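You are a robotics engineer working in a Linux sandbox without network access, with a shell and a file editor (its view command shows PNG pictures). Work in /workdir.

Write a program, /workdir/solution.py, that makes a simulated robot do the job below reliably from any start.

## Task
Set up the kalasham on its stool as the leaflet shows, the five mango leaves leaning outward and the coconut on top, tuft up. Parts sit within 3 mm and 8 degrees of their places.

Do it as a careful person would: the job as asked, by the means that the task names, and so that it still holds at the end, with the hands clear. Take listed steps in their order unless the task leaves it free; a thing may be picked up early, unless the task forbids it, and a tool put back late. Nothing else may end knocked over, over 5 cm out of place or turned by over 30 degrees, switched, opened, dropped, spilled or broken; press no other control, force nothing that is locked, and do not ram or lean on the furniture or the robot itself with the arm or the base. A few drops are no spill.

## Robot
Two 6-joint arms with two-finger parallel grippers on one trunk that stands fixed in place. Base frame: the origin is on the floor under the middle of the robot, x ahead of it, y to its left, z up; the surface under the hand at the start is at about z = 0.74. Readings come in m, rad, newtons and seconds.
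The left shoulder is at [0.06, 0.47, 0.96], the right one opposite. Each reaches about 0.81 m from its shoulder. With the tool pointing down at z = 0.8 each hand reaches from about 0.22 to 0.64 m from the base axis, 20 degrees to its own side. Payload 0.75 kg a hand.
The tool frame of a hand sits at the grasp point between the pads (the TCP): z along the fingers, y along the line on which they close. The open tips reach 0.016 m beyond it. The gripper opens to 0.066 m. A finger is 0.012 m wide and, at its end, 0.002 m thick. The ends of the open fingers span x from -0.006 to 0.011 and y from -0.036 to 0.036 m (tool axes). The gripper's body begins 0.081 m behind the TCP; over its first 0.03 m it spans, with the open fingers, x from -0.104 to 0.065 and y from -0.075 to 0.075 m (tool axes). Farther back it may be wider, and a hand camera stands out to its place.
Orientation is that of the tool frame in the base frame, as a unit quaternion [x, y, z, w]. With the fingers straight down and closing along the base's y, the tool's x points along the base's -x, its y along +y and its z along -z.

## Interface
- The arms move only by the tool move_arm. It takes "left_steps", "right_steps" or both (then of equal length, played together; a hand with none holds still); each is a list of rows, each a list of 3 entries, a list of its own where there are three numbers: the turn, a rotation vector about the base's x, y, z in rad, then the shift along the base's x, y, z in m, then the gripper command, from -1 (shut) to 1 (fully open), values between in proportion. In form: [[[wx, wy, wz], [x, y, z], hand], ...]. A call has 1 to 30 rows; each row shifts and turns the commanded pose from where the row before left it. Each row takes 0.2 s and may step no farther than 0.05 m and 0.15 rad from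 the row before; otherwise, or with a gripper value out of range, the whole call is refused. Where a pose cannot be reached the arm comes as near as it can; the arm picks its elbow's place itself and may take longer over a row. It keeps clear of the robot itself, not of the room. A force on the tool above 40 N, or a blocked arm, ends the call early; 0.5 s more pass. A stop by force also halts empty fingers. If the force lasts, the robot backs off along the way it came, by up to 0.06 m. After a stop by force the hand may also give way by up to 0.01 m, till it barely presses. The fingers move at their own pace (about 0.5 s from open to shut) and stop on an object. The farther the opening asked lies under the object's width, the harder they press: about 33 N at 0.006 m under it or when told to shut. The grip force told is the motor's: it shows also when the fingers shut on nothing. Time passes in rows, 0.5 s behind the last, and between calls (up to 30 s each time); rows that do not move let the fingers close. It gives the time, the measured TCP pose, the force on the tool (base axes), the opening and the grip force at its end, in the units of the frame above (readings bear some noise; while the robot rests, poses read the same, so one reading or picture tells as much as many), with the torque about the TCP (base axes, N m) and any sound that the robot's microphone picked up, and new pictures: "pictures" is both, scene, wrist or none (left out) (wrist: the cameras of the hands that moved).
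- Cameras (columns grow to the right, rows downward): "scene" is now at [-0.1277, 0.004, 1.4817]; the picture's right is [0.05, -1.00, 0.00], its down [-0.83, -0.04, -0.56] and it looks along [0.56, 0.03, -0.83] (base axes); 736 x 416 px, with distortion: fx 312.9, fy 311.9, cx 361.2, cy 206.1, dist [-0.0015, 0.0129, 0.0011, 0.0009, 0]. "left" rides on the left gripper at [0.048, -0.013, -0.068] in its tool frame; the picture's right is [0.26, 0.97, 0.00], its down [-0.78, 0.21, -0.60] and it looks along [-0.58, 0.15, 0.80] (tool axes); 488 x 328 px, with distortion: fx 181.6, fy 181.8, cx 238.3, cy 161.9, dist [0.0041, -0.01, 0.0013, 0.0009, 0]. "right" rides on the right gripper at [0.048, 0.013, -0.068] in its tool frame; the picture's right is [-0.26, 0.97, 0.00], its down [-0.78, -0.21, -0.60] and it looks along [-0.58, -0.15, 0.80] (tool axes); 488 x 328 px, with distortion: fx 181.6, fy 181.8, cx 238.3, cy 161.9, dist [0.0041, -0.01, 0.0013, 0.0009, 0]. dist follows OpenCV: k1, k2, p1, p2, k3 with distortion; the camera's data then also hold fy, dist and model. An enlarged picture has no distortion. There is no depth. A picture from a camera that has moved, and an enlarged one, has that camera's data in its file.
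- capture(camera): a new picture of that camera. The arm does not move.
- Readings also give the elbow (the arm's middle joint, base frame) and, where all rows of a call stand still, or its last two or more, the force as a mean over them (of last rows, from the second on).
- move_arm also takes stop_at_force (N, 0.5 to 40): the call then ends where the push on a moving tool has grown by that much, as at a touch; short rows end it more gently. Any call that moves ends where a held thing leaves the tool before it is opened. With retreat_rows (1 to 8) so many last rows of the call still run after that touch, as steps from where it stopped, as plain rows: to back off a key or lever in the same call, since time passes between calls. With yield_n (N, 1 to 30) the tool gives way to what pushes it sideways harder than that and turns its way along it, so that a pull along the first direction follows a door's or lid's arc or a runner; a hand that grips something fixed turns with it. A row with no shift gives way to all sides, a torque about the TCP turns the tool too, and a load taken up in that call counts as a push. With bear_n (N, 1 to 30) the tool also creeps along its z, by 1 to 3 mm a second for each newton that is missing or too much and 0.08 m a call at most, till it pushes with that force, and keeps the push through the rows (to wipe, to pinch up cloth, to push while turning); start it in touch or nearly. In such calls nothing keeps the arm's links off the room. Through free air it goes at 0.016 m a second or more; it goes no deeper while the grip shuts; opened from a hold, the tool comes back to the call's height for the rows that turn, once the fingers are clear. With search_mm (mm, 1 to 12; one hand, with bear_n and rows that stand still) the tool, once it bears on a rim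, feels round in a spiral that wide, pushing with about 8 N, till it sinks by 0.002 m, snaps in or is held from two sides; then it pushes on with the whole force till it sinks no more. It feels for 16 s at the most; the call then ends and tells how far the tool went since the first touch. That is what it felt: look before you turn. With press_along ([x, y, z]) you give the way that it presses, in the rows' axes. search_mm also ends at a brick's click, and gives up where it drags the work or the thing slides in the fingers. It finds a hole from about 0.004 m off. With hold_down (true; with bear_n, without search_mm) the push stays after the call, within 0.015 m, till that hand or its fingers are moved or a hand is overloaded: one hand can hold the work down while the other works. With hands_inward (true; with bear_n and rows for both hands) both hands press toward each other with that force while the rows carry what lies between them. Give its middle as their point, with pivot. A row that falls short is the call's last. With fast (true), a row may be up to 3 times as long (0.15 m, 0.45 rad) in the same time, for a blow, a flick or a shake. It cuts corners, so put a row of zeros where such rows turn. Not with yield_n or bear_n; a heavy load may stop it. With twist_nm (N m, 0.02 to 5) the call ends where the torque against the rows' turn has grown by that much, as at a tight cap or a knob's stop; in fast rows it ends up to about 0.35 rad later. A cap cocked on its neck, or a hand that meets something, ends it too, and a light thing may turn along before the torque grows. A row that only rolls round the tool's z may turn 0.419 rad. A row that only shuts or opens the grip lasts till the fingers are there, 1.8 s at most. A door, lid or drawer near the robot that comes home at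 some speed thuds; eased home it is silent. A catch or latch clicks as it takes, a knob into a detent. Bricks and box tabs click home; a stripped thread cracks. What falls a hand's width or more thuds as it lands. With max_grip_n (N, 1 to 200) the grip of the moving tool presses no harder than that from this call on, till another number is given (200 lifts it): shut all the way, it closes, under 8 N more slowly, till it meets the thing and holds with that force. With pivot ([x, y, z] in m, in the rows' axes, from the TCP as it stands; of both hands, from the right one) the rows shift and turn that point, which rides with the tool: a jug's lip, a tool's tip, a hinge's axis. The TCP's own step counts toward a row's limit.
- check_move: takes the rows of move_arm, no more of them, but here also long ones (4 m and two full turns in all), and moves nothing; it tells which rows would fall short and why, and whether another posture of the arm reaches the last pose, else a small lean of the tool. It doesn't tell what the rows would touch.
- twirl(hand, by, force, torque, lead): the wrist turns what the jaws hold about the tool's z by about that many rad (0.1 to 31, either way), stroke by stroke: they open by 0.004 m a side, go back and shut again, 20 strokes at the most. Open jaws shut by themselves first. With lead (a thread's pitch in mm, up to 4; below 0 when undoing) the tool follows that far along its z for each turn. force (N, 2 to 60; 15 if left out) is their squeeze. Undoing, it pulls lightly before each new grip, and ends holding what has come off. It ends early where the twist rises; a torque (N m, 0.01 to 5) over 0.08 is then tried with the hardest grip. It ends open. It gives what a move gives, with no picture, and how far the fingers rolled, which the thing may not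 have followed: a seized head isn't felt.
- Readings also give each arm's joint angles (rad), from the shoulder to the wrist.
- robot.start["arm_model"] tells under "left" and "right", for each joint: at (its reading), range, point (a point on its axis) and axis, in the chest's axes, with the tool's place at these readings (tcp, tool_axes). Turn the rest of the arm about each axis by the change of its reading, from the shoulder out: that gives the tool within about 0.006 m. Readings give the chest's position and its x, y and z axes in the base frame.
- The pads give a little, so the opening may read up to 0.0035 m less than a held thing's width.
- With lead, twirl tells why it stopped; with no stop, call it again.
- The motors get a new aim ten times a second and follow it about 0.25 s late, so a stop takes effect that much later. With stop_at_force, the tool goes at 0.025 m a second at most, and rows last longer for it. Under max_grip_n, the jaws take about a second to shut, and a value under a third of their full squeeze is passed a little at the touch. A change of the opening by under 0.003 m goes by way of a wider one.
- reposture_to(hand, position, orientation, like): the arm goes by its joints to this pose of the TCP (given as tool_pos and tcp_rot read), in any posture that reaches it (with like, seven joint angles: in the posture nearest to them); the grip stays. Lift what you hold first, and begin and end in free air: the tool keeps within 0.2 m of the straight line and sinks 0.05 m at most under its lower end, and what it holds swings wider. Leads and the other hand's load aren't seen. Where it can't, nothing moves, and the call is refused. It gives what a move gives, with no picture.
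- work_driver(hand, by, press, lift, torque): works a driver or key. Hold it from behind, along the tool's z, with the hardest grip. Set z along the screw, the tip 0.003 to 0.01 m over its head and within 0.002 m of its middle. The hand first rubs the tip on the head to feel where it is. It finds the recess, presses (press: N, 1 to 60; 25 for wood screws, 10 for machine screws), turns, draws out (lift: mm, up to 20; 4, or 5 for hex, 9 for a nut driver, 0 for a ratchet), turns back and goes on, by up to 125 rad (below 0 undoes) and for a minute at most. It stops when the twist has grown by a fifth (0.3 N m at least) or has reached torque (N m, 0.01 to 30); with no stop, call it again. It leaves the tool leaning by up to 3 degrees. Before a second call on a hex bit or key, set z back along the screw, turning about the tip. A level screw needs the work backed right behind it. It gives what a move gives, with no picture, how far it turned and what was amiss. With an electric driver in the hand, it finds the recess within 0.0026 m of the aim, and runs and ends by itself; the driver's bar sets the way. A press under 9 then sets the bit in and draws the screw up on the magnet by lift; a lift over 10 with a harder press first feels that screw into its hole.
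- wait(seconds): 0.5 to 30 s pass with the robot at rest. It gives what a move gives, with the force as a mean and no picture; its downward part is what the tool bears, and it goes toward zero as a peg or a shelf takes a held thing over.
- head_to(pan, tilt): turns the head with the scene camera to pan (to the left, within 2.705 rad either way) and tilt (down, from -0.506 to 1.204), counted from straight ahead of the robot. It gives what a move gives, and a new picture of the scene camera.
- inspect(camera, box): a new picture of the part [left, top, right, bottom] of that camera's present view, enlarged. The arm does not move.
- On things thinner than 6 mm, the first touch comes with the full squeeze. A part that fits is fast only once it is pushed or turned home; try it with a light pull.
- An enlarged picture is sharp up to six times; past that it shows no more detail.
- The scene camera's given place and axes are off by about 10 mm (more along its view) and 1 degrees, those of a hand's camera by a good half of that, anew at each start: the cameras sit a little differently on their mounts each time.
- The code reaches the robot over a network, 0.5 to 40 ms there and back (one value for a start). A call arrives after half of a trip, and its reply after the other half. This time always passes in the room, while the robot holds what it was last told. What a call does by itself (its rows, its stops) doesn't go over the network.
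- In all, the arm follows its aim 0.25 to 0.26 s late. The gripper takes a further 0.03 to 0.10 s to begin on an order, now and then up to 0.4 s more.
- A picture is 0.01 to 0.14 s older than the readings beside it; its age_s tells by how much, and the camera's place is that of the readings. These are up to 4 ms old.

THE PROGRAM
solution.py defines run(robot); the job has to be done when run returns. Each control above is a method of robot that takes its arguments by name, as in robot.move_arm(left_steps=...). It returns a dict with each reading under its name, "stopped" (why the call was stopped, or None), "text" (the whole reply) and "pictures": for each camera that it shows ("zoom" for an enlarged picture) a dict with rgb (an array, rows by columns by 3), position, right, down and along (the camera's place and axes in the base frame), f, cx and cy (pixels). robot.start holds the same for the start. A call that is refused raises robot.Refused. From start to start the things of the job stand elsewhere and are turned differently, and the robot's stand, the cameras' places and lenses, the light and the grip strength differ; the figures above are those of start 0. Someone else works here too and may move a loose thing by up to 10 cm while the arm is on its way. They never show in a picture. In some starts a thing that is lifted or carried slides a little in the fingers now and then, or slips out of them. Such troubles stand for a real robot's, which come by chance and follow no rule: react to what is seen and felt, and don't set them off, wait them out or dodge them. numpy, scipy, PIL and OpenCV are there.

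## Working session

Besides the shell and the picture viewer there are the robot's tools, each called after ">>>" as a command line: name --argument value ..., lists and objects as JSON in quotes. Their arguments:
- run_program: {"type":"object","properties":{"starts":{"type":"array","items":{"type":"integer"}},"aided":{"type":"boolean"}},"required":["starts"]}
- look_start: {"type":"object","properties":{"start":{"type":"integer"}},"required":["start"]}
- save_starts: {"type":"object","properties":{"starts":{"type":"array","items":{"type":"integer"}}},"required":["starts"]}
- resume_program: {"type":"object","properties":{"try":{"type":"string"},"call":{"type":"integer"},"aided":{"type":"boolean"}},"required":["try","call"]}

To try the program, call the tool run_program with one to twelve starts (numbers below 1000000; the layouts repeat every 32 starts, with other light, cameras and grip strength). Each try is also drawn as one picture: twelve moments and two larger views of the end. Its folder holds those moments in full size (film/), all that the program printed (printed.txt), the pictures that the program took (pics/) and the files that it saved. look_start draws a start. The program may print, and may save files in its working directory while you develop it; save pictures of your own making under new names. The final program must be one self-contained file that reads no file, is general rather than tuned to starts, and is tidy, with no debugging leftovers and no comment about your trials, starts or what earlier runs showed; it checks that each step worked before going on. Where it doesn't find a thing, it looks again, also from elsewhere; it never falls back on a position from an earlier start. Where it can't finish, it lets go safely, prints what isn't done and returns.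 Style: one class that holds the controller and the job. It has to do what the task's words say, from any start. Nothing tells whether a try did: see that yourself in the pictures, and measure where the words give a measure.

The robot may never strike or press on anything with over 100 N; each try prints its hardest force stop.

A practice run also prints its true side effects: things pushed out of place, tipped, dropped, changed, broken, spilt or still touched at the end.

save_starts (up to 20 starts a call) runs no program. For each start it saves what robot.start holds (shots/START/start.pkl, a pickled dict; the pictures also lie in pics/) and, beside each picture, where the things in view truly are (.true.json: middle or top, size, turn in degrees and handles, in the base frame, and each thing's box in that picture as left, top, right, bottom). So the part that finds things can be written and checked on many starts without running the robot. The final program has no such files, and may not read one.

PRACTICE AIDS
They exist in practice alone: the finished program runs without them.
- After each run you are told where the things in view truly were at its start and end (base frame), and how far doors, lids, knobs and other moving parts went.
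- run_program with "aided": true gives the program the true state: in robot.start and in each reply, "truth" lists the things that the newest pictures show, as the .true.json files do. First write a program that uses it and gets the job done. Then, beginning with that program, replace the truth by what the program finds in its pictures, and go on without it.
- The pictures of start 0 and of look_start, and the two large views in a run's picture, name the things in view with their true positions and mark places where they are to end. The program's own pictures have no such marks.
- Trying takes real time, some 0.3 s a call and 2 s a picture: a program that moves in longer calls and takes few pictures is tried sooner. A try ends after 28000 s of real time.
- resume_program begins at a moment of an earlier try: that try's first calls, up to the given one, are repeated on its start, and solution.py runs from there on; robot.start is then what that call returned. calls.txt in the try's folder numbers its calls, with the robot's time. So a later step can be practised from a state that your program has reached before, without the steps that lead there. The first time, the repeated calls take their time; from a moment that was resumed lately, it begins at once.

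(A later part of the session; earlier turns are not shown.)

```bash
cd /workdir && cat src/p_look.py
```

```text
    # ------------------------------------------------------------ finding and measuring

    def ground(self):
        return [(self.shape(name), self.at[name]) for name in ('table', 'board', 'rack', 'stand', 'stool')]

    def veiled(self, views, *but):
        """The views with all that could hide something in them but the named things."""
        things = self.solids(*FURNITURE, *but) + self.loads(*but)
        return [dict(view, blind=view['blind'] + things) for view in views]

    def looks(self, posts, points):
        """Views from posts: cameras, each with a posture that its hand is to take first, or with None."""
        views = [self.look(camera, points) for camera, q in posts if q is None]
        for hand, q in sorted([post for post in posts if post[1] is not None],
                              key=lambda post: travel(post[1], self.wanted[post[0]])):
            if travel(q, self.wanted[hand]) > 1e-3:
                self.go(hand, q, still=3)
            views.append(self.look(hand, points))
        return views

    def views(self, cameras, points, *but):
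        return self.veiled([self.look(camera, points) for camera in cameras], *but)

    def extent(self, name, margin=10 * MM):
        P = carry(self.where(name), self.shape(name)['sparse'])
        return np.vstack([P + margin * way for way in np.vstack([np.eye(3), -np.eye(3)])])

    def measure(self, spreads, views, tries=4, others=()):
        """Fits things (name: doubt) to views and notes those that are there. Gives the worth of each fit.

        A fit that suits one view alone counts for less, and is sought again along that view's line of sight.
        Last, other frames are tried for the first thing."""
        parts, best = [(self.shape(name), self.where(name), spread) for name, spread in spreads.items()], None
        shape, T, spread = parts[0]
        for attempt in range(tries + len(others)):
            parts[0] = (shape, T, spread * (1 + attempt / 3))
            if attempt >= tries:
                parts[0] = (shape, others[attempt - tries], doubt(2.5 * MM, 5 * DEG))
            elif attempt % 2:
                surest = views[np.argmax([match * min(count, 25) for match, count in best[0]['per_view']])]
                sight = np.r_[unit(carry(T, shape['middle']) - surest['T'][:3, 3]), 0, 0, 0]
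                parts[0] = (shape, best[0]['T'], 0.7 * spread + np.outer(sight, sight) * 4 * MM)
            results, moved = fit(parts, views, seed=attempt)
            results = [rated(kind_of(name), self.shape(name), result, moved) for name, result in zip(spreads, results)]
            matches = sorted(match for match, count in results[0]['per_view'] if count > 20)
            results[0]['worth'] *= np.interp(([1] + matches)[-2:][0], [0.25, 0.5], [0.7, 1])
            if best is None or results[0]['worth'] > best[0]['worth']:
                best = results
            if best[0]['worth'] > 0.6:
                break
        for name, result in zip(spreads, best):
            if result['worth'] > SURE:
                self.note(name, result['T'])
        return [result['worth'] for result in best]

    def see(self, views, kind, near=None, least=0.4):
        """Notes the loose parts of a kind that views show, in place of those they should have shown. Gives their names."""
        loose = [name for name in PARTS if kind_of(name) == kind and name not in self.done and not self.holder(name)]
        former = [self.at.pop(name) for name in loose
                  if name in self.at and (near is None or kind != 'leaf' or length(self.middle(name) - near) < 0.09)]
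        missing = [name for name in loose if name not in self.at]
        known = self.solids(*FURNITURE) + self.loads()
        found = find(views, kind, self.shapes[kind], len(missing), known, self.ground(), self.at['board'], near, former,
                     least, [spot for sought, spot in self.blanks if sought == kind])
        for name, result in zip(missing, found):
            self.note(name, result['T'])
        return missing[:len(found)]

    def survey(self, view, kinds=('coconut', 'pot', 'collar', 'marigold', 'ring', 'leaf')):
        """Notes the loose parts in an overview, the plain ones first, so that no look-alike takes their place."""
        view = dict(view, T=self.head, white=self.white['scene'])
        for kind in [kind for kind in kinds if kind == 'leaf' or not self.see([view], kind, least=0.62)]:
            self.see([view], kind)

    def furnish(self, view):
        """Notes the board, and what stands by it, from the head's overview."""
        view = dict(view, T=self.head)
        view['white'] = table_white(view)
        board = None if view['white'] is None else guess_board(view)
        if board is None:
            raise Setback('the board is not in sight')
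        (result,), _ = fit([(self.shapes['board'], board, doubt([4 * MM, 4 * MM, 0], [0, 0, DEG]))], [view])
        board = result['T']
        self.at.update(board=board, table=board, wall=board, rack=board, stand=board @ frame(p=(0.08, 0.31, 0.009)),
                       leaflet=guess_leaflet(view, board))
        for camera in ('scene',) + HANDS:
            white = table_white(view if camera == 'scene' else lens_view(self.lens[camera], camera_frame(self.lens[camera])), board)
            self.white[camera] = self.white.get('scene', view['white']) if white is None else white

    def prepare(self):
        """Finds the board and the stool, calibrates on it and finds the parts."""
        for hand in HANDS:
            self.rest(hand)
            self.grip(hand, 0)
            self.idle_force[hand] = self.reply[hand + '_finger_force']
            self.grip(hand, WIDEST)
        view = self.overview()
        self.furnish(view)
        stool = guess_stool(view)
        if stool is None:
            raise Setback('the stool is not in sight')
        self.at['stool'] = stool
        if not self.calibrate():
            raise Setback('the cameras could not be calibrated on the stool')
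        self.furnish(view)
        self.at['stool'] = self.squared(self.at['stool'], view)
        self.survey(view)
        self.ready = True

    def squared(self, stool, view):
        """The stool's frame turned by whole dots, so that it suits the stool's sides."""
        best = best_turn(self.shapes['stool'], stool, np.arange(4) * 22.5, [dict(view, T=self.head)])['T']
        turn = bearing((inverse(stool) @ best)[:3, 0])
        return stool @ frame(spin(2, turn - wrap(turn, 22.5 * DEG)))

    def follow_stool(self):
        """Measures the stool again, looks for it if it has been moved, and takes what stands on it along."""
        old, level = self.at['stool'], doubt([2.5 * MM, 2.5 * MM, 0], [0, 0, 1.5 * DEG])
        if self.measure({'stool': level}, self.views(['scene'], self.extent('stool', 15 * MM), 'stool'))[0] < SURE:
            view = self.overview()
            stool = guess_stool(view)
            if stool is None:
                raise Setback('the stool is not in sight')
            stool = self.squared(stool, view)
            turn = wrap(bearing(stool[:3, 0]) - bearing(old[:3, 0]), 90 * DEG)
            self.at['stool'] = frame(spin(2, turn) @ old[:3, :3], np.r_[stool[:2, 3], old[2, 3]])
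            for name in self.done:
                self.at[name] = self.at['stool'] @ inverse(old) @ self.at[name]
            self.measure({'stool': level}, self.views(['scene'], self.extent('stool', 15 * MM), 'stool'))

    def look_down(self, spot, face=None):
        """Views of a place on the table: from the nearer hand if one can see it, and from the head.

        The hand looks from above, and a little along the normal of a face; with none, from the head's side."""
        face = unit(np.cross(UP, self.head[:3, 3] - spot)) if face is None else face
        points = spot + box_skin(0, np.array([0.12, 0.12, 0.02]), 1)
        for hand in HANDS:
            self.rest(hand)
        views = [self.look('scene', points)]
        for hand in sorted(HANDS, key=lambda hand: -SIDE[hand] * spot[1]):
            if self.held[hand]:
                continue
            self.opening[hand] = WIDEST
            q = self.viewpoints(hand, spot, 0.18, 0.24, 35 * DEG)[:200]
            q = q[self.clearance(hand, q, self.obstacles(hand)) > 10 * MM]
            eyes = (linkage(self.arm[hand], q)[0] @ self.arm[hand]['mount'])[:, :3, 3]
            others = [thing for thing in self.solids(*FURNITURE) if length(carry(thing[1], thing[0]['middle']) - spot) > 0.04]
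            free = room(np.linspace(spot + 20 * MM * UP, eyes, 14), others).min(0)
            sight = unit(eyes - spot)
            worth = (np.minimum(free, 0.02) * 30 + 2 * sight[:, 2] + 1.5 * np.minimum(np.abs(sight @ face), 0.55)
                     - 0.5 * travel(q, self.wanted[hand]) + self.random.uniform(0, 0.1, len(q)))
            if len(q):
                self.go(hand, q[worth.argmax()], still=3)
                return [self.look(hand, points)] + views
        return views

    def locate(self, name):
        """Looks at a loose part from close by. Gives the names of the parts of its kind that lie there."""
        spot, R = self.middle(name), self.at[name][:3, :3]
        face = R @ np.cross(EY, self.shapes['leaf']['along'][64]) if name in LEAVES else UP
        names = self.see(self.look_down(spot, face), kind_of(name), spot)
        if not names:
            self.blanks.append((kind_of(name), spot))
        return names

    def search(self, name):
        """Looks for a part that isn't where it was: with the head, then along the table with the hands."""
        for hand in HANDS:
            self.rest(hand)
        self.survey(self.overview(), [kind_of(name)])
        for y, x in zip(*combinations((-0.3, -0.45, -0.15, 0.0, 0.15, 0.3, 0.45), (0.09, -0.09))):
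            if any(kind_of(other) == kind_of(name) and other in self.at and other not in self.done for other in PARTS):
                return
            spot = carry(self.at['board'], (x, y, 0))
            self.see(self.look_down(spot), kind_of(name), spot)
        self.blanks.clear()
        raise Setback(f'the {kind_of(name)} is not to be found')

    def insight(self, camera, T, parts, focus, things):
        """What a camera at a frame would tell of where each of the parts (shape, frame) is about a point."""
        view, gains = dict(lens_view(self.lens[camera], T), blind=[]), []
        for shape, at in parts:
            others = before(view, shape, at, things + [part for part in parts if part[1] is not at])
            P, _, normal, _ = outline(view, shape, at, others)
            J = normal_motion(view, P, normal, focus)[:, :3] * np.exp(-length(P - focus) / 0.05)[:, None] * MM
            gains.append(J.T @ J * ((4.8 if camera == 'scene' else 2.7) * facing(view, shape, at)) ** 2)
        return np.array(gains)

    def best_view(self, hand, q, parts, focus, things, near, known=0):
        """Of some postures, one near a given one in which a hand's camera and the head's add most to what is known
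        of parts (shape, frame) about a point. Gives it, and what each of the two cameras tells there."""
        options = []
        for posture in q:
            limbs = self.limbs(hand, posture, self.opening[hand])
            mine = self.insight(hand, limbs[0][1] @ self.arm[hand]['mount'], parts, focus, things + limbs[:1])
            head = self.insight('scene', self.head, parts, focus, things + limbs)
            cost = blur(known + mine + head) + 0.3 * blur(mine) + 0.15 * travel(posture, near)
            options.append((cost, posture, mine, head))
        return min(options, key=lambda option: option[0])[1:]

    def lookouts(self, hand, parts, focus, things, known=0, enough=0.62):
        """Posts that tell where parts (shape, frame) are about a point: the head, and one or two of a free hand.

        One will do if it leaves little enough doubt and isn't alone in showing the first part."""
        self.opening[hand] = WIDEST
        q = self.viewpoints(hand, focus, 0.16, 0.26, 8 * DEG, 3000)[:300]
        q = q[self.clearance(hand, q, things + parts) > 12 * MM]
        eyes = (linkage(self.arm[hand], q)[0] @ self.arm[hand]['mount'])[:, :3, 3]
        in_sight = 20 * room(np.linspace(focus + 0.25 * (eyes - focus), eyes, 12), things).min(0)
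        posts, other, near = [('scene', None)], self.head[:3, 3], self.wanted[hand]
        for _ in range(min(len(q), 2)):
            promise = (np.sin(angle(eyes - focus, other - focus)) + in_sight - 0.3 * travel(q, near)
                       + self.random.uniform(0, 0.3, len(q)))
            near, mine, head = self.best_view(hand, q[np.argsort(-promise)[:12]], parts, focus, things, near, known)
            known, other = known + mine, eyes[travel(q, near).argmin()]
            posts.append((hand, near))
            if blur(known + head) < enough and blur((known - mine + head)[:1]) < 3.4:
                break
        return posts
```

```bash
cd /workdir && cat src/f_find.py
```

```text
# ---------------------------------------------------------------- finding things

# Hue (degrees: middle and half range) and least saturation, where the table counts as white.
COLOURS = dict(felt=(-11, 11, 0.35), leaf=(128, 72, 0.17), pot=(15, 11, 0.28), collar=(40, 13, 0.42),
               ring=(29, 24, 0.42), marigold=(38, 19, 0.6), coconut=(36, 15, 0.3))
# How things may lie: tilt about their y, then roll about the level line ahead (degrees), and turns to try.
RESTS = dict(ring=[(0, 0, 1), (90, 0, 8)], pot=[(0, 0, 1), (53, 0, 12), (106, 0, 24), (180, 0, 1)], marigold=[(0, 0, 1)],
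             collar=[(0, 0, 1), (22, 0, 6), (180, 0, 1)], coconut=[(0, 0, 1), (108, 0, 24)],
             leaf=[(54.6, roll, 30) for roll in (0, 24, -24, 46, -46, 75, -75, 180)])
BELLY = 45 * MM * UP
SLOTS = frame(p=[(0.02, -0.16 - 0.05 * slot, 0.002) for slot in range(5)])


def table_white(view, board=None):
    """The colour of the bare table in a view, or None if little of it shows; with no board, that of its lighter part."""
    height, width = view['rgb'].shape[:2]
    uv = np.column_stack(combinations(np.arange(0, width, 6), np.arange(0, height, 6)))
    rgb, spots = view['rgb'][uv[:, 1], uv[:, 0]].astype(float), on_plane(view, uv, TABLE)
    if board is None:
        bare = (np.abs(spots - WORK_AREA.mean(0)) < np.ptp(WORK_AREA, axis=0) / 2).T[:2].all(0)
        bare &= rgb.min(1) > np.percentile(rgb[bare].min(1), 65)
    else:
        x, y, _ = np.abs(into(board, spots)).T
        bare = ((x > 0.17) | (y > 0.4)) & (x < 0.23) & (y < 0.5)
    bare &= (rgb.min(1) > 0.5 * rgb.max(1)) & (rgb.min(1) > 45) & (rgb.max(1) < 250)
    return np.median(rgb[bare] / rgb[bare, 1:2], 0) if bare.sum() > 40 else None


def likeness(view, kind):
    """How well each pixel's colour suits a kind of thing, from 0 to 1."""
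    if kind in view:
        return view[kind]
    if 'hsv' not in view:
        rgb = cv2.GaussianBlur(view['rgb'], (0, 0), 0.8) / np.float32(view['white'])
        view['hsv'] = cv2.split(cv2.cvtColor(rgb, cv2.COLOR_RGB2HSV))
    (hue, saturation, value), (middle, half, least) = view['hsv'], COLOURS[kind]
    view[kind] = (np.clip((half - np.abs(wrap(hue - middle, 360))) / (0.4 * half) + 0.5, 0, 1)
                  * np.clip((saturation - least) / 0.12 + 0.5, 0, 1) * np.clip(value / 14 - 0.6, 0, 1)).astype(np.float32)
    return view[kind]


def silhouette(uv, shape, pitch):
    """A mask of the given shape that covers skin points, which lie so many pixels apart."""
    reach = max(int(round(0.75 * pitch)), 1)
    mask = np.zeros(np.add(shape, 4 * reach), np.uint8)
    at = np.rint(uv).astype(int) + 2 * reach
    at = at[((at >= 0) & (at < mask.shape[::-1])).all(1)]
    mask[at[:, 1], at[:, 0]] = 1
    mask = cv2.morphologyEx(mask, cv2.MORPH_CLOSE, np.ones((2 * reach + 1,) * 2, np.uint8))
    return mask[2 * reach:-2 * reach, 2 * reach:-2 * reach]


def cover(view, things):
    """The pixels that the things take up."""
    mask = np.zeros(view['rgb'].shape[:2], np.uint8)
    for shape, T in things:
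        P = carry(T, shape['skin'])
        depth = into(view['T'], P)[:, 2]
        P = P[depth > 0.02]
        if len(P) and (shape['edges'] is None or shape['reach'] > 0.1):
            cv2.fillConvexPoly(mask, cv2.convexHull(np.clip(project(view, P), -9999, 9999).astype(np.int32)), 1)
        elif len(P):
            mask |= silhouette(project(view, P), mask.shape, min(5 * MM * view['f'] / depth[depth > 0.02].min(), 30))
    return mask


def guess_board(view):
    """The board's frame, in the middle of its top, from its red felt; or None."""
    x, y = np.meshgrid(np.arange(0.1, 0.9, 2 * MM), np.arange(-0.65, 0.65, 2 * MM))
    felt = sample(likeness(view, 'felt'), project(view, np.stack([x, y, FELT + 0 * x], -1))) > 0.5
    felt = cv2.morphologyEx(felt.astype(np.uint8), cv2.MORPH_OPEN, np.ones((5, 5), np.uint8)).astype(np.float32)
    best = (0.0, None)
    for yaw in np.arange(-30, 30.1, 1.5) * DEG:
        u, v = np.meshgrid(*[np.arange(-half, half + 1) * 2 * MM for half in (175, 215)])
        local = np.stack([u, v, 0 * u], -1) @ spin(2, yaw)
        inside = (np.abs(local[..., :2]) < [0.16, 0.39]).all(-1)
        score = cv2.filter2D(felt, -1, (inside / inside.sum()).astype(np.float32), borderType=cv2.BORDER_CONSTANT)
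        i = np.unravel_index(score.argmax(), score.shape)
        if score[i] > best[0]:
            best = (score[i], frame(spin(2, yaw), (x[i], y[i], FELT)))
    return best[1] if best[0] > 0.4 else None


def guess_leaflet(view, board):
    """The frame of the leaflet's page, in the middle of its lower edge, from the lines between its steps."""
    light = tones(view)[..., 2]
    lines = np.clip(cv2.morphologyEx(light, cv2.MORPH_BLACKHAT, np.ones((5, 5), np.uint8)), 0, 0.12)
    lines = lines * (np.abs(tones(view)[..., 0]) < 0.25) * (light > np.percentile(light, 45))
    lines -= cv2.GaussianBlur(lines, (0, 0), 14)
    grid = np.vstack([np.linspace((0, y, 10), (0, y, 188), 16) for y in (-202, -67.5, 67.5, 202)]
                     + [np.linspace((0, -202, z), (0, 202, z), 32) for z in (10, 100, 188)]) * MM
    best = np.array([0.22, 0, 0])
    for blur, spans in ((4, (0.08, 0.2, 18 * DEG)), (1.5, (0.008, 0.012, 2 * DEG))):
        x, y, yaw = combinations(*[b + np.linspace(-1, 1, n) * s for b, s, n in zip(best, spans, (33, 41, 25))])
        T = board @ frame(spin(2, yaw) @ spin(1, 27 * DEG), np.column_stack([x, y, 0 * x + TABLE - FELT]))
        score = sample(cv2.GaussianBlur(lines, (0, 0), blur), project(view, carry(T[::2], grid))).mean(1)
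        i = 2 * score.argmax()
        best = np.array([x[i], y[i], yaw[i]])
    # The lines fit nearly as well a column aside; the drawings fill only the three real ones.
    drawing = cv2.GaussianBlur(np.abs(light - cv2.GaussianBlur(light, (0, 0), 6)), (0, 0), 4)
    y, z = np.meshgrid(np.linspace(-20, 20, 5), np.r_[35:75:5, 125:165:5])
    cells = np.stack([0 * y, y, z], -1).reshape(-1, 3) * MM + np.arange(-2, 3)[:, None, None] * 0.135 * EY
    filled = np.log(sample(drawing, project(view, carry(T[i], cells))) + 0.005).mean(1)
    return T[i] @ frame(p=(np.convolve(filled, np.ones(3), 'valid').argmax() - 1) * 0.135 * EY)


def rest_turns(kind):
    turns = []
    for tilt, roll, count in RESTS[kind]:
        turns += list(spin(2, np.arange(count) * 2 * np.pi / count) @ spin(0, roll * DEG) @ spin(1, tilt * DEG))
    return turns


def patches(view, kind, shape, known, board):
    """Unexplained patches of a kind's colour on the table, largest first; the colour map; what isn't hidden."""
    size = view['rgb'].shape[:2]
    stays = [thing for thing in known if thing[0] is shape or kind != 'leaf' or 'page' in thing[0]]
    taken = cv2.dilate(cover(view, stays), np.ones((3, 3), np.uint8))
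    if kind != 'leaf':
        rim = np.vstack([line[0] for line in rectangle(0.16, 0.39, -4 * MM, (400, 400))])
        rim = carry(board, rim)[into(view['T'], carry(board, rim))[:, 2] > 0.05]
        for uv, depth in zip(project(view, rim), into(view['T'], rim)[:, 2]):
            cv2.circle(taken, np.clip(uv, -999, 9999).astype(int).tolist(), int(3.5 * MM * view['f'] / depth) + 1, 1, -1)
    uv = np.stack(np.meshgrid(np.arange(0, size[1], 4), np.arange(0, size[0], 4)), -1)
    x, y, _ = into(board, on_plane(view, uv, TABLE).reshape(-1, 3)).T
    inside = ((x > -0.222) & (x < 0.6) & (np.abs(y) < 0.66)).reshape(uv.shape[:2]).astype(np.uint8)
    like = likeness(view, kind) * (1 - taken) * cv2.resize(inside, size[::-1], interpolation=cv2.INTER_NEAREST)
    shown = np.maximum(1 - (taken | cover(view, list(known) + view['blind'])), like).astype(np.float32)
    marks = cv2.morphologyEx((like > 0.4).astype(np.uint8), cv2.MORPH_OPEN, np.ones((2, 2), np.uint8))
    count, labels, boxes, middles = cv2.connectedComponentsWithStats(cv2.dilate(marks, np.ones((11, 11), np.uint8)))
    areas, found = np.bincount(labels[marks > 0], minlength=count), []
    for box, middle, area in zip(boxes[1:], middles[1:], areas[1:]):
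        spot = on_plane(view, middle, FELT + 0.3 * shape['reach'])
        scale = view['f'] / into(view['T'], spot)[2]
        if (np.abs(into(board, spot)[:2]) < [0.45, 0.61]).all() and area > ((7 if kind == 'leaf' else 20) * MM * scale) ** 2:
            found.append(dict(box=box, middle=middle, spot=spot, scale=scale, area=area / scale ** 2))
    return sorted(found, key=lambda patch: -patch['area']), like, shown


def guesses(view, kind, shape, patch, like, shown):
    """Frames at which a solid on the table would best fill a patch of its colour, with their scores."""
    box, scale, found = patch['box'], patch['scale'], []
    k = min(1 / (1.5 * MM * scale), 1.0)
    half = int((shape['reach'] * 1.15 + 10 * MM) * scale * k)
    size = (int(box[2] * k) + 2 * half + 1, int(box[3] * k) + 2 * half + 1)
    place = np.column_stack([k * np.eye(2), half - k * box[:2]])
    like, shown = (cv2.warpAffine(image, place, size) for image in (like, shown))
    for R in rest_turns(kind):
        P = (shape.get('blade', shape['skin']) - shape['middle']) @ R.T
        mask = silhouette((project(view, P + patch['spot']) - patch['middle']) * k + half, (2 * half + 1,) * 2,
                          4 * MM * scale * k)
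        band = cv2.dilate(mask, np.ones((9, 9), np.uint8)) - mask
        hit, spill, area = (cv2.matchTemplate(image, template.astype(np.float32), cv2.TM_CCORR)
                            for image, template in ((like, mask), (like, band), (shown, mask)))
        score = hit / (0.75 * area + 0.25 * mask.sum() + spill + 30)
        row, column = np.unravel_index(score.argmax(), score.shape)
        height = FELT - ((shape['skin'] - shape['middle']) @ R[2]).min()
        T = frame(R, on_plane(view, box[:2] + np.array([column, row]) / k, height) - R @ shape['middle'])
        stem = 0.75 + 0.25 * shade(view, 'ring', carry(T, shape['stalk'])) if 'stalk' in shape else 1
        found.append((score[row, column] * stem, T))
    return found


def propped_guesses(views, shape, spot):
    """Frames about a spot in which a leaf, however it lies, would cover most green and least else in all the views."""
    rng, maps = np.random.default_rng(0), []
    P = shape['blade'][::5] - shape['middle']
    normals = np.cross(EY, shape['along'][cKDTree(shape['spine']).query(shape['blade'][::5])[1]])
    stem = np.outer([4, 12, 20], UP) * MM - shape['middle']
    for view in views:
        green = likeness(view, 'leaf')
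        others = cover(view, [thing for thing in view['blind'] if thing[0] is shape])
        veil = cover(view, before(view, shape, frame(p=spot - shape['middle']), view['blind']))
        maps.append(cv2.GaussianBlur(green * (1 - others) - (1 - green) * (1 - veil), (0, 0), 1.5))

    def scores(T):
        Q, facets = carry(T, P), normals @ np.swapaxes(T[:, :3, :3], 1, 2)
        total = np.minimum(Q[..., 2].min(1) - TABLE, 0) / (20 * MM)
        for view, image in zip(views, maps):
            sight = (view['T'][:3, 3] - Q) / length(view['T'][:3, 3] - spot)
            areas = np.abs((sight * facets).sum(-1)) / length(sight) ** 3 + 0.1
            total += (sample(image, project(view, Q)) * areas).mean(1)
            total += 0.1 * sample(likeness(view, 'ring'), project(view, carry(T, stem))).mean(1)
        return total

    sight = unit(views[0]['T'][:3, 3] - spot)
    T = frame(Rotation.from_quat(rng.standard_normal((20000, 4))).as_matrix(),
              spot + rng.normal(0, 12 * MM, (20000, 3)) + rng.uniform(-0.025, 0.045, (20000, 1)) * sight)
    T = T[np.argsort(-scores(T))[:200]]
    for step in np.geomspace(1, 0.1, 24):
        tries = np.repeat(T[:, None], 10, 1)
        turns = Rotation.from_rotvec(rng.normal(0, step * 10 * DEG, (len(T) * 9, 3))).as_matrix()
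        tries[:, 1:, :3, :3] = turns.reshape(-1, 9, 3, 3) @ T[:, None, :3, :3]
        tries[:, 1:, :3, 3] += rng.normal(0, step * 5 * MM, (len(T), 9, 3))
        worth = scores(tries.reshape(-1, 4, 4)).reshape(len(T), 10)
        T = tries[np.arange(len(T)), worth.argmax(1)]
    return list(zip(worth.max(1), T @ frame(p=-shape['middle'])))


def other_rests(views, kind, shape, T):
    """The other ways to lie about the same centre as at a frame, each with how well it suits the edges."""
    centre = BELLY if kind in ROUND else shape['middle']
    frames = [frame(R, carry(T, centre) - R @ centre) for R in rest_turns(kind)]
    results = [fit([(shape, T, doubt(1.5 * MM, 4 * DEG))], views, False)[0][0] for T in frames]
    return [(result['match'], result['T']) for result in results]


def shade(view, kind, P):
    """How well the colour at the points suits a kind of thing, on average."""
    return sample(likeness(view, kind), project(view, P)[None]).mean() if len(P) > 5 else 0.0


def fill(view, kind, shape, T):
    """The share of a solid's visible skin that has its colour; what lies in deep shade counts half."""
    P = carry(T, shape['blade'][::3] if 'blade' in shape else shape['sparse'])
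    P = P[in_picture(view, project(view, P))]
    for other, at in before(view, shape, T, view['blind']):
        P = P[~hidden(other, at, P, view['T'][:3, 3], -MM, 2 * MM)]
    share = shade(view, kind, P)
    return max(share, 0.5 * (sample(view['hsv'][2], project(view, P)[None]) < 26).mean()) if len(P) > 5 else share


def facing(view, shape, T):
    """How well a solid's colour shows in a view: 1, or less for a leaf that is seen edge on."""
    if 'spine' not in shape:
        return 1.0
    toward = unit(into(T, view['T'][:3, 3]) - shape['spine'])
    return np.clip(np.abs((toward * np.cross(EY, shape['along'])).sum(1)).mean() / 0.3 - 0.3, 0.05, 1)


def rated(kind, shape, result, views):
    """A fit with its "worth": how well the edges and the colour in the views agree with it."""
    T = result['T']
    weights = [count * facing(view, shape, T) for view, (_, count) in zip(views, result['per_view'])]
    colours = [fill(view, kind, shape, T) if kind in COLOURS else 1 for view in views]
    colour = np.average(colours + [0.7], weights=weights + [5])
    return dict(result, worth=result['match'] * np.sqrt(colour) * min(result['count'] / 40, 1))


def best_turn(shape, T, turns, views):
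    """The best fit among turns of a solid about its axis."""
    spread = doubt(0.7 * MM, DEG) + np.outer(*[np.r_[0, 0, 0, T[:3, 2]]] * 2) * 3 * DEG
    return max((fit([(shape, T @ frame(spin(2, a * DEG)), spread)], views, False)[0][0] for a in turns),
               key=lambda result: result['match'])


def distinct(shape, candidates, count):
    """The best guesses that differ from each other."""
    picked = []
    for score, T in sorted(candidates, key=lambda item: -item[0]):
        if score < 0.2 or len(picked) == count or (picked and score < 0.65 * picked[0][0]):
            break
        apart = [gap(T @ frame(p=shape['middle']), other @ frame(p=shape['middle'])) for _, other in picked]
        if all(far > 15 * MM or turn > 20 * DEG for far, turn in apart):
            picked.append((score, T))
    return [T for _, T in picked]


def likeliest(views, kind, shape, frames, surfaces, set_down=True):
    """The best fit from some guesses, or None. Guesses made in the first view alone are set down on the surfaces."""
    results = []
    for T in frames:
        # A leaf stands upright only in a slot of the rack.
        ground = surfaces[:2] if kind == 'leaf' and T[2, 2] > 0.97 else surfaces
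        ray = unit(carry(T, shape['middle']) - views[0]['T'][:3, 3])
        T = lowered(shape, T, ray, ground) if set_down else T
        for spread in (doubt(2.5 * MM, 7 * DEG), doubt(1.5 * MM, 3 * DEG)):
            (result,), moved = fit([(shape, T, spread)], views, spread[0, 0] > 2 * MM or len(views) > 1)
            T = lowered(shape, result['T'], ray, ground) if len(views) == 1 else result['T']
        if kind == 'collar':
            result = best_turn(shape, T, np.arange(0, 72, 9), moved)
            T = result['T']
        result = rated(kind, shape, dict(result, T=T), moved)
        floating = (T - lowered(shape, T, -UP, ground))[2, 3]
        likely = np.interp(floating / MM, [-12, -5, 4, 12], [0.6, 1, 1, 0.85]) * (1 if kind == 'leaf' or abs(T[2, 2]) > 0.85 else 0.92)
        results.append(dict(result, worth=result['worth'] * likely))
        if results[-1]['worth'] > 0.68 and kind != 'leaf':
            break
    return max(results, key=lambda result: result['worth'], default=None)


def find(views, kind, shape, count, known, ground, board, near, former, least, blanks):
    """The best fits of up to so many things of a kind, sought in the first view and checked in all.

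    With near, only within a hand's width of that place, else anywhere but at the blank places; former frames of
    such things are tried too."""
    view, found, tried = views[0], [], []
    while sum(result['worth'] > 0.55 or kind != 'leaf' for result in found) < count and len(tried) < 12:
        things = list(known) + [(shape, result['T']) for result in found]
        spots, like, shown = patches(view, kind, shape, things, board)
        spots = [patch for patch in spots if all(length(patch['spot'] - spot) > 10 * MM for spot in tried)]
        if near is not None:
            spots = sorted([patch for patch in spots if length(patch['spot'] - near) < 0.14],
                           key=lambda patch: length(patch['spot'] - near) - np.sqrt(patch['area']))
        else:
            spots = [patch for patch in spots if all(length(patch['spot'] - spot) > 40 * MM for spot in blanks)]
        spots = spots[:1 if kind == 'leaf' else 8]
        if not spots:
            break
        tried += [patch['spot'] for patch in spots]
        candidates = [guess for patch in spots for guess in guesses(view, kind, shape, patch, like, shown)]
        frames = [T for T in former if kind != 'leaf' or length(carry(T, shape['middle']) - spots[0]['spot']) < 0.04]
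        if kind == 'leaf':
            frames += [T for T in board @ SLOTS if shade(dict(view, leaf=like), kind, carry(T, shape['blade'])) > 0.5]
        else:
            frames += distinct(shape, [guess for guess in candidates if guess[1][2, 2] > 0.99], 1)
        frames += distinct(shape, [guess for guess in candidates if kind == 'leaf' or guess[1][2, 2] < 0.99], 4)
        veiled = [dict(each, blind=each['blind'] + things) for each in views]
        result = likeliest(veiled, kind, shape, frames, ground)
        if kind == 'leaf' and len(views) > 1 and (result is None or result['worth'] < 0.7):
            frames = distinct(shape, propped_guesses(veiled, shape, spots[0]['spot']), 4)
            results = [result, likeliest(veiled, kind, shape, frames, ground, set_down=False)]
            result = max(filter(None, results), key=lambda result: result['worth'], default=None)
        if kind != 'leaf' and result is not None and 0.25 < result['worth'] < 0.6:
            frames = distinct(shape, other_rests(veiled, kind, shape, result['T']), 3)
            results = [result, likeliest(veiled, kind, shape, frames, ground, set_down=False)]
            result = max(filter(None, results), key=lambda result: result['worth'])
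        if result is None or result['worth'] < least * (0.3 if kind == 'leaf' and len(views) == 1 else 1):
            continue
        if all(length(carry(result['T'] - T, shape['middle'])) > 12 * MM for other, T in things if other is shape):
            found.append(result)
    return sorted(found, key=lambda result: -result['worth'])[:count]
```

View /workdir/runs/039_start384/film.png

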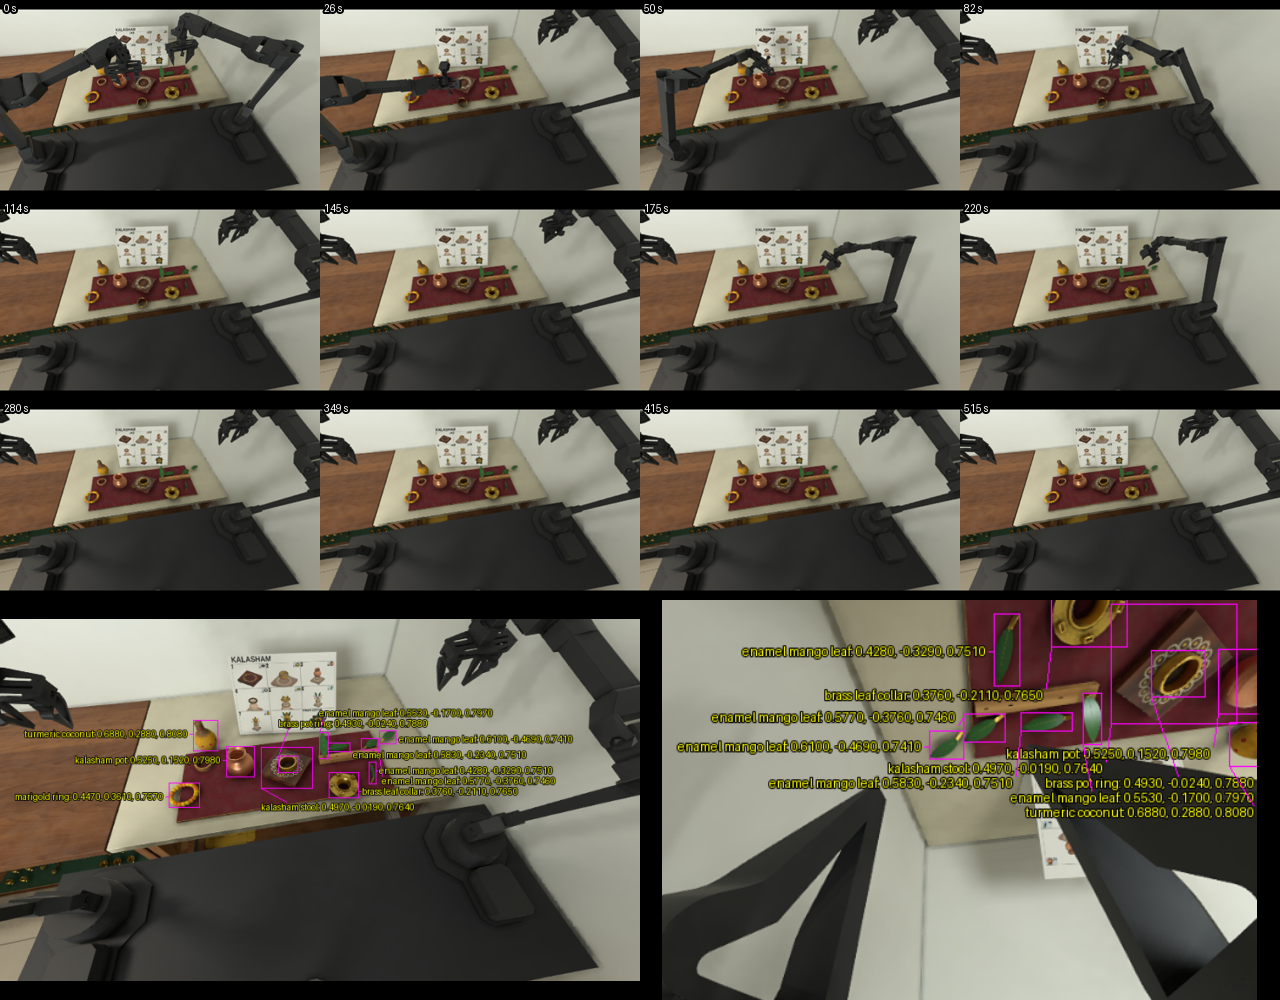

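```bash
cd /workdir && export OMP_NUM_THREADS=1 OPENBLAS_NUM_THREADS=1; cat dev/o1.py; python3 dev/o1.py 039; head -30 dev/o4.py
```

```text
from snap import *
for run in sorted(glob.glob('/workdir/runs/'+sys.argv[1]+'*')):
    print('==',run); L=log_of(run); last={}; prev=None
    for i,(n,kw,r) in enumerate(L):
        for t in r.get('truth') or []:
            for k,v in TRUE.items():
                if v in t['name'] and k!='leaf': last[k]=np.array(t['centre'])
        if 'stool' not in last: continue
        row={k:((c-last['stool'])[:2]*1000).round(1) for k,c in last.items() if k!='stool' and length((c-last['stool'])[:2])<.008 and c[2]<dict(ring=.7835,pot=.8355,marigold=.8605,collar=.8855,coconut=.9505)[k]}
        if prev is None or set(row)!=set(prev) or any(length(row[k]-prev[k])>.55 for k in row):
            print(i,(last['stool'][:2]*1000).round(1),' '.join('%s%s'%(k[:3],v) for k,v in sorted(row.items(),key=lambda x:stage(x[0])))); prev=row
== /workdir/runs/039_start384
0 [497. -19.] 
== /workdir/runs/039_start393
0 [530. -60.] 
102 [529. -61.] rin[-1. -1.]
151 [529. -61.] rin[ 0. -1.]
155 [529. -61.] rin[ 0. -1.] pot[-1. -1.]
190 [529. -61.] rin[ 0. -1.] pot[-1. -1.] mar[-1.  0.]
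233 [529. -61.] rin[ 0. -1.] pot[-1. -1.] mar[-1.  0.] col[-1. -1.]
300 [529. -61.] rin[ 0. -1.] pot[-1. -1.] mar[-1.  0.] col[ 0. -1.]
301 [529. -61.] rin[ 0. -1.] pot[-1. -1.] mar[-1.  0.] col[-1. -1.]
353 [529. -61.] rin[ 0. -1.] mar[-1. -2.]
359 [529. -61.] rin[ 0. -1.] pot[-1. -2.] mar[-1. -1.] col[-1. -2.]
566 [529. -61.] rin[ 0. -1.] pot[-1. -2.] mar[-1. -1.] col[-1. -2.] coc[-1. -3.]
== /workdir/runs/039_start394
0 [522.  -5.] 
165 [476.  18.] rin[ 0. -1.]
216 [476.  18.] rin[0. 0.]
226 [476.  18.] rin[ 1. -1.] pot[ 0. -1.]
263 [476.  18.] rin[ 1. -1.] pot[ 0. -1.] mar[ 0. -2.]
312 [476.  18.] rin[ 1. -1.] pot[ 0. -1.] mar[ 0. -1.]
316 [476.  18.] rin[ 1. -1.] pot[ 0. -1.] mar[ 0. -1.] col[ 0. -1.]
388 [476.  18.] rin[ 1. -1.] pot[ 0. -1.] mar[ 0. -1.]
392 [476.  18.] rin[ 1. -1.] pot[ 0. -1.] mar[ 0. -1.] col[-1. -2.]
395 [476.  18.] rin[ 1. -1.] pot[ 0. -1.] mar[ 0. -1.] col[ 0. -2.]
415 [476.  18.] rin[ 1. -1.] pot[ 0. -1.] mar[ 0. -2.] col[ 0. -3.]
775 [476.  18.] rin[ 1. -1.] pot[ 0. -1.] mar[ 0. -2.] col[ 0. -3.] coc[ 1. -3.]
== /workdir/runs/039_start396
0 [497.   4.] 
81 [497.   3.] rin[-1.  0.]
121 [497.   3.] rin[0. 0.]
130 [497.   3.] rin[ 0. -1.]
139 [497.   3.] rin[0. 0.]
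143 [497.   3.] rin[0. 0.] pot[-1.  1.]
178 [497.   3.] rin[0. 0.] pot[-1.  1.] mar[-3.  0.]
219 [497.   3.] rin[0. 0.] pot[-1.  0.] mar[-3.  0.]
223 [497.   3.] rin[0. 0.] pot[-1.  0.] mar[-3.  0.] col[-2. -1.]
296 [497.   3.] rin[0. 0.] pot[-1. -1.] mar[-3. -1.] col[-2. -2.]
414 [497.   3.] rin[0. 0.] pot[-1. -1.] mar[-3. -1.] col[-2. -1.]
591 [497.   3.] rin[0. 0.] pot[-1. -1.] mar[-3. -1.] col[-2. -2.]
646 [497.   3.] rin[0. 0.] pot[-1. -1.] mar[-3. -1.] col[-2. -2.] coc[-3. -2.]
== /workdir/runs/039_start397
0 [495.  13.] 
90 [495.  13.] rin[-1.  0.]
143 [495.  13.] rin[-1.  0.] pot[-1.  0.]
183 [495.  13.] rin[-1.  0.] pot[-1.  0.] mar[-1. -1.]
224 [495.  13.] rin[-1.  0.] mar[-1. -1.]
228 [495.  13.] rin[-1.  0.] pot[-1.  0.] mar[-1. -1.] col[-1. -1.]
335 [495.  13.] rin[-1.  0.] pot[-1.  0.] mar[-1. -1.] col[0. 0.]
340 [495.  13.] rin[-1.  0.] pot[-1.  0.] mar[-1. -1.] col[ 0. -1.]
475 [495.  13.] rin[-1.  0.] pot[-1.  0.] mar[-1. -1.] col[-1. -1.]
530 [495.  13.] rin[-1.  0.] pot[-1.  0.] mar[-1. -1.] col[-1. -1.] coc[-2.  0.]
== /workdir/runs/039_start398
0 [474.  26.] 
89 [473.  24.] rin[ 0. -1.]
149 [473.  24.] rin[ 0. -1.] pot[-1.  0.]
193 [473.  24.] rin[ 0. -1.] pot[-1.  0.] mar[-1.  0.]
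248 [473.  24.] rin[ 0. -1.] pot[-1.  0.] mar[-1.  0.] col[-2.  1.]
278 [473.  24.] rin[ 0. -1.] pot[-1.  0.] mar[-1.  0.] col[-2.  0.]
330 [473.  24.] rin[ 0. -1.] pot[-1.  0.] mar[-1.  0.] col[-3.  0.]
442 [473.  24.] rin[ 0. -1.] pot[-1.  0.] mar[-1.  0.]
443 [473.  24.] rin[ 0. -1.] pot[-1.  0.] mar[-1.  0.] col[-3.  0.]
570 [473.  24.] rin[ 0. -1.] pot[-1.  0.] mar[-1.  0.] col[-3.  0.] coc[-2.  1.]
from snap import *
rows={}
for run in sorted(glob.glob('/workdir/runs/0[23]*')):
    if not os.path.exists(run+'/log.pkl'): continue
    seen=set(); L=None
    for f in sorted(glob.glob(run+'/snap/*_advance.pkl')+glob.glob(run+'/snap/*_review.pkl')):
        if os.path.getsize(f)==0: continue
        st,args,*tr=pickle.load(open(f,'rb'))
        if not st['done'] or 'astray' not in st: continue
        n=st['done'][-1]
        if n in seen or n in LEAVES or n not in st['astray']: continue
        seen.add(n); at=st['at']
        if L is None: L=load_log(run)
        last={}
        for nm,kw,r in L[:int(os.path.basename(f)[:4])+1]:
            for t in r.get('truth') or []:
                for k in (n,'stool'):
                    if TRUE[k] in t['name']: last[k]=np.array(t['centre'])
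        if len(last)<2: continue
        tr=(last[n]-last['stool'])[:2]*1000; direct=(carry(at[n],SHAPES[n]['middle'])-at['stool'][:3,3])[:2]*1000
        if length(tr)<5: rows.setdefault(n,[]).append(np.r_[tr-direct,tr-st['astray'][n][:2]*1000,tr])
for k,v in rows.items():
    v=np.array(v); print(k,len(v),'truth-direct, truth-summed, truth',v.mean(0).round(2),v.std(0).round(2))
```

```bash
cd /workdir && grep -n "def lowered" -A16 src/*.py; grep -n "^def fit" -A42 src/d_vision.py; grep -n "def make_ring" -A8 src/c_solids.py;  grep -n "def make_pot" -A12 src/c_solids.py; grep -n "def make_stool" -A14 src/c_solids.py; grep -n "def make_coconut" -A10 src/c_solids.py
```

```text
src/c_solids.py:340:def lowered(shape, T, way, things, start=25 * MM):
src/c_solids.py-341-    """The frame moved along a downward way, from a little above, until the solid rests on one of the things."""
src/c_solids.py-342-    P = carry(T, shape['skin'])
src/c_solids.py-343-    P = P[P[:, 2] < P[:, 2].min() + 25 * MM]
src/c_solids.py-344-    way = way / max(-way[2], 0.3)
src/c_solids.py-345-    steps = np.arange(-start, 2 * start, 3 * MM)
src/c_solids.py-346-    gaps = room(P[::len(P) // 200 + 1] + steps[:, None, None] * way, things, 6 * MM).min(1)
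src/c_solids.py-347-    free = np.flatnonzero((gaps[:-1] > 0) & (gaps[1:] <= 0))
src/c_solids.py-348-    if not len(free):
src/c_solids.py-349-        return T
src/c_solids.py-350-    i = free[np.abs(steps[free]).argmin()]
src/c_solids.py-351-    return shifted(T, (steps[i] + 3 * MM * gaps[i] / (gaps[i] - gaps[i + 1])) * way)
src/c_solids.py-352-
src/c_solids.py-353-
161:def fit(parts, views, search=True, seed=0):
162-    """Lays solids (shape, frame, doubt) over the edges in the views; a view's "doubt" lets its camera move.
163-
164-    Gives for each part a dict: "T", "cov" (of its middle's shift and its turn), "match" (the share of its
165-    visible edge samples that lie on an edge), "count" and "per_view"; and the views as they were moved.
166-    """
167-    rng = np.random.default_rng(seed)
168-    views = [dict(view, tones=tones(view), blind=[thing for thing in view['blind'] if any(
169-        before(view, *part[:2], [thing]) for part in parts)]) for view in views]
170-    spreads = [part[2] for part in parts] + [view.get('doubt', doubt(0, 0)) for view in views]
171-    pivots = [carry(T, shape['middle']) for shape, T, _ in parts]
172-    pivots += [pivots[0]] * len(views)
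173-    starts = [part[1] for part in parts] + [view['T'] for view in views]
174-    size = 6 * len(spreads)
175-    u = np.zeros(size)
176-
177-    def linearise(scale, least):
178-        moves = [S @ x for S, x in zip(spreads, u.reshape(-1, 6))]
179-        now = [shifted(turned(T, m[3:], c), m[:3]) for T, m, c in zip(starts, moves, pivots)]
180-        moved = [dict(view, T=T) for view, T in zip(views, now[len(parts):])]
181-        found = []
182-        for k, view in enumerate(moved, len(parts)):
183-            for i, (shape, _, _) in enumerate(parts):
184-                others = [(part[0], now[j]) for j, part in enumerate(parts) if j != i]
185-                P, uv, normal, kind = outline(view, shape, now[i], others)
186-                coarse = np.maximum(shape.get('rough', 0) * view['f'] / into(view['T'], P)[:, 2:], 1)
187-                J = np.zeros((len(P), size))
188-                for b, sign in ((i, 1), (k, -1)):
189-                    J[:, 6 * b:6 * b + 6] = sign * normal_motion(view, P, normal, pivots[b] + moves[b][:3]) @ spreads[b]
190-                found.append((i, k - len(parts), view, uv, normal * coarse, kind, J / coarse))
191-        J = np.vstack([item[6] for item in found])
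192-        if len(J) < 12:
193-            return now, moved, J, None, None
194-        span = int(np.clip(3 * scale * np.percentile(length(J), 80), least, 70))
195-        table = np.vstack([edge_strength(*item[2:6], span) for item in found if len(item[3])])
196-        return now, moved, J, table, np.vstack([np.tile(item[:2], (len(item[3]), 1)) for item in found])
197-
198-    for scale in (1.0, 0.45, 0.15) if search else ():
199-        _, _, J, table, _ = linearise(scale, 5)
200-        if table is None:
201-            break
202-        span = table.shape[1] // 2
203-        table = np.maximum(table - gaussian_filter1d(table, 5, axis=1), 0) + 0.25 * table
178:def make_ring(outer=35.0, inner=30.0, half=11.0, bevel=1.2):
179-    """The origin is in its middle."""
180-    outline = [(inner, -half), (outer - bevel, -half), (outer, bevel - half), (outer, half - bevel), (outer - bevel, half),
181-               (inner, half)]
182-    creases = [(inner, -half), (inner, half), (outer, bevel - half), (outer, half - bevel)]
183-    return lathe(np.array(outline) * MM, np.array(creases) * MM, [np.array([(outer, 2 - half), (outer, half - 2)]) * MM])
184-
185-
186-def make_pot(foot=(26.0, 4.0), belly=(32.2, 39.8, 47.7, 49.9, 45.8, 36.9, 30.1), neck=(27.5, 27.5), lip=34.2,
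186:def make_pot(foot=(26.0, 4.0), belly=(32.2, 39.8, 47.7, 49.9, 45.8, 36.9, 30.1), neck=(27.5, 27.5), lip=34.2,
187-             mouth=(31.05, 24.5, 91.7), top=99.0):
188-    side = smooth(np.column_stack([belly + neck, (5, 14, 28, 43, 58, 69, 75, 81, 89)]))
189-    outline = np.vstack([[(0, 0), (foot[0], 0), foot], side, [(lip, top), (mouth[0], top), mouth[1:], (mouth[1], 78),
190-                                                               (44, 50), (40, 22), (24, 5), (0, 5)]])
191-    return lathe(outline * MM, np.array([(lip, top), (mouth[0], top), mouth[1:]]) * MM, [side * MM])
192-
193-
194-def make_marigold(radius=43.8, tube=8.0):
195-    """The origin is in its middle."""
196-    a = np.linspace(-np.pi, np.pi, 61)
197-    shape = lathe(np.column_stack([radius + tube * np.cos(a), tube * np.sin(a)]) * MM, [], [])
198-
225:def make_stool(side=144.0, slab=19.5, recess=35.6, depth=6.0):
226-    """The origin is in the middle of its top."""
227-    top = make_block((side / 2, side / 2, slab / 2), (0, 0, -slab / 2))
228-    whole = make_block((side / 2, side / 2, 15), (0, 0, -15))
229-    lines = joined([top['edges'](None), circle(recess * MM, 0), circle(recess * MM, -depth * MM)])
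230-
231-    def distance(P):
232-        hollow = np.minimum(recess * MM - length(P[..., :2]), P[..., 2] + depth * MM)
233-        return np.maximum(whole['distance'](P), hollow)
234-
235-    return solid(distance, lambda eye: lines, whole['skin'])
236-
237-
238-# The gripper's parts in the tool's frame, in mm. A finger's y counts from its pad.
239-FINGER = np.array([(x, y, z) for xs, ys, z in (((-3, 9), (0, 2), 16), ((-29, 35), (2, 25), -52), ((-30, 33), (2, 27), -81))
207:def make_coconut(body=(12.4, 24.4, 35.1, 40.9, 40.8, 35.3, 27.6, 17.6), tuft=(14.6, 14.2, 14.1, 14.9), top=(9.5, 136.0),
208-                 band=(14.9, 103.4)):
209-    side = smooth(np.column_stack([body + tuft, (0, 8, 21, 38, 53, 68, 81, 93, 103, 113, 123, 130)]), 60)
210-    outline = np.vstack([[(0, 0)], side, [top, (0, top[1])]])
211-    return dict(lathe(outline * MM, np.array([band]) * MM, [side * MM]), rough=0.35 * MM)
212-
213-
214-def make_block(half, middle=(0, 0, 0), pitch=6 * MM):
215-    half, middle = np.array(half) * MM, np.array(middle) * MM
216-    lines = []
217-    for axis in range(3):
```

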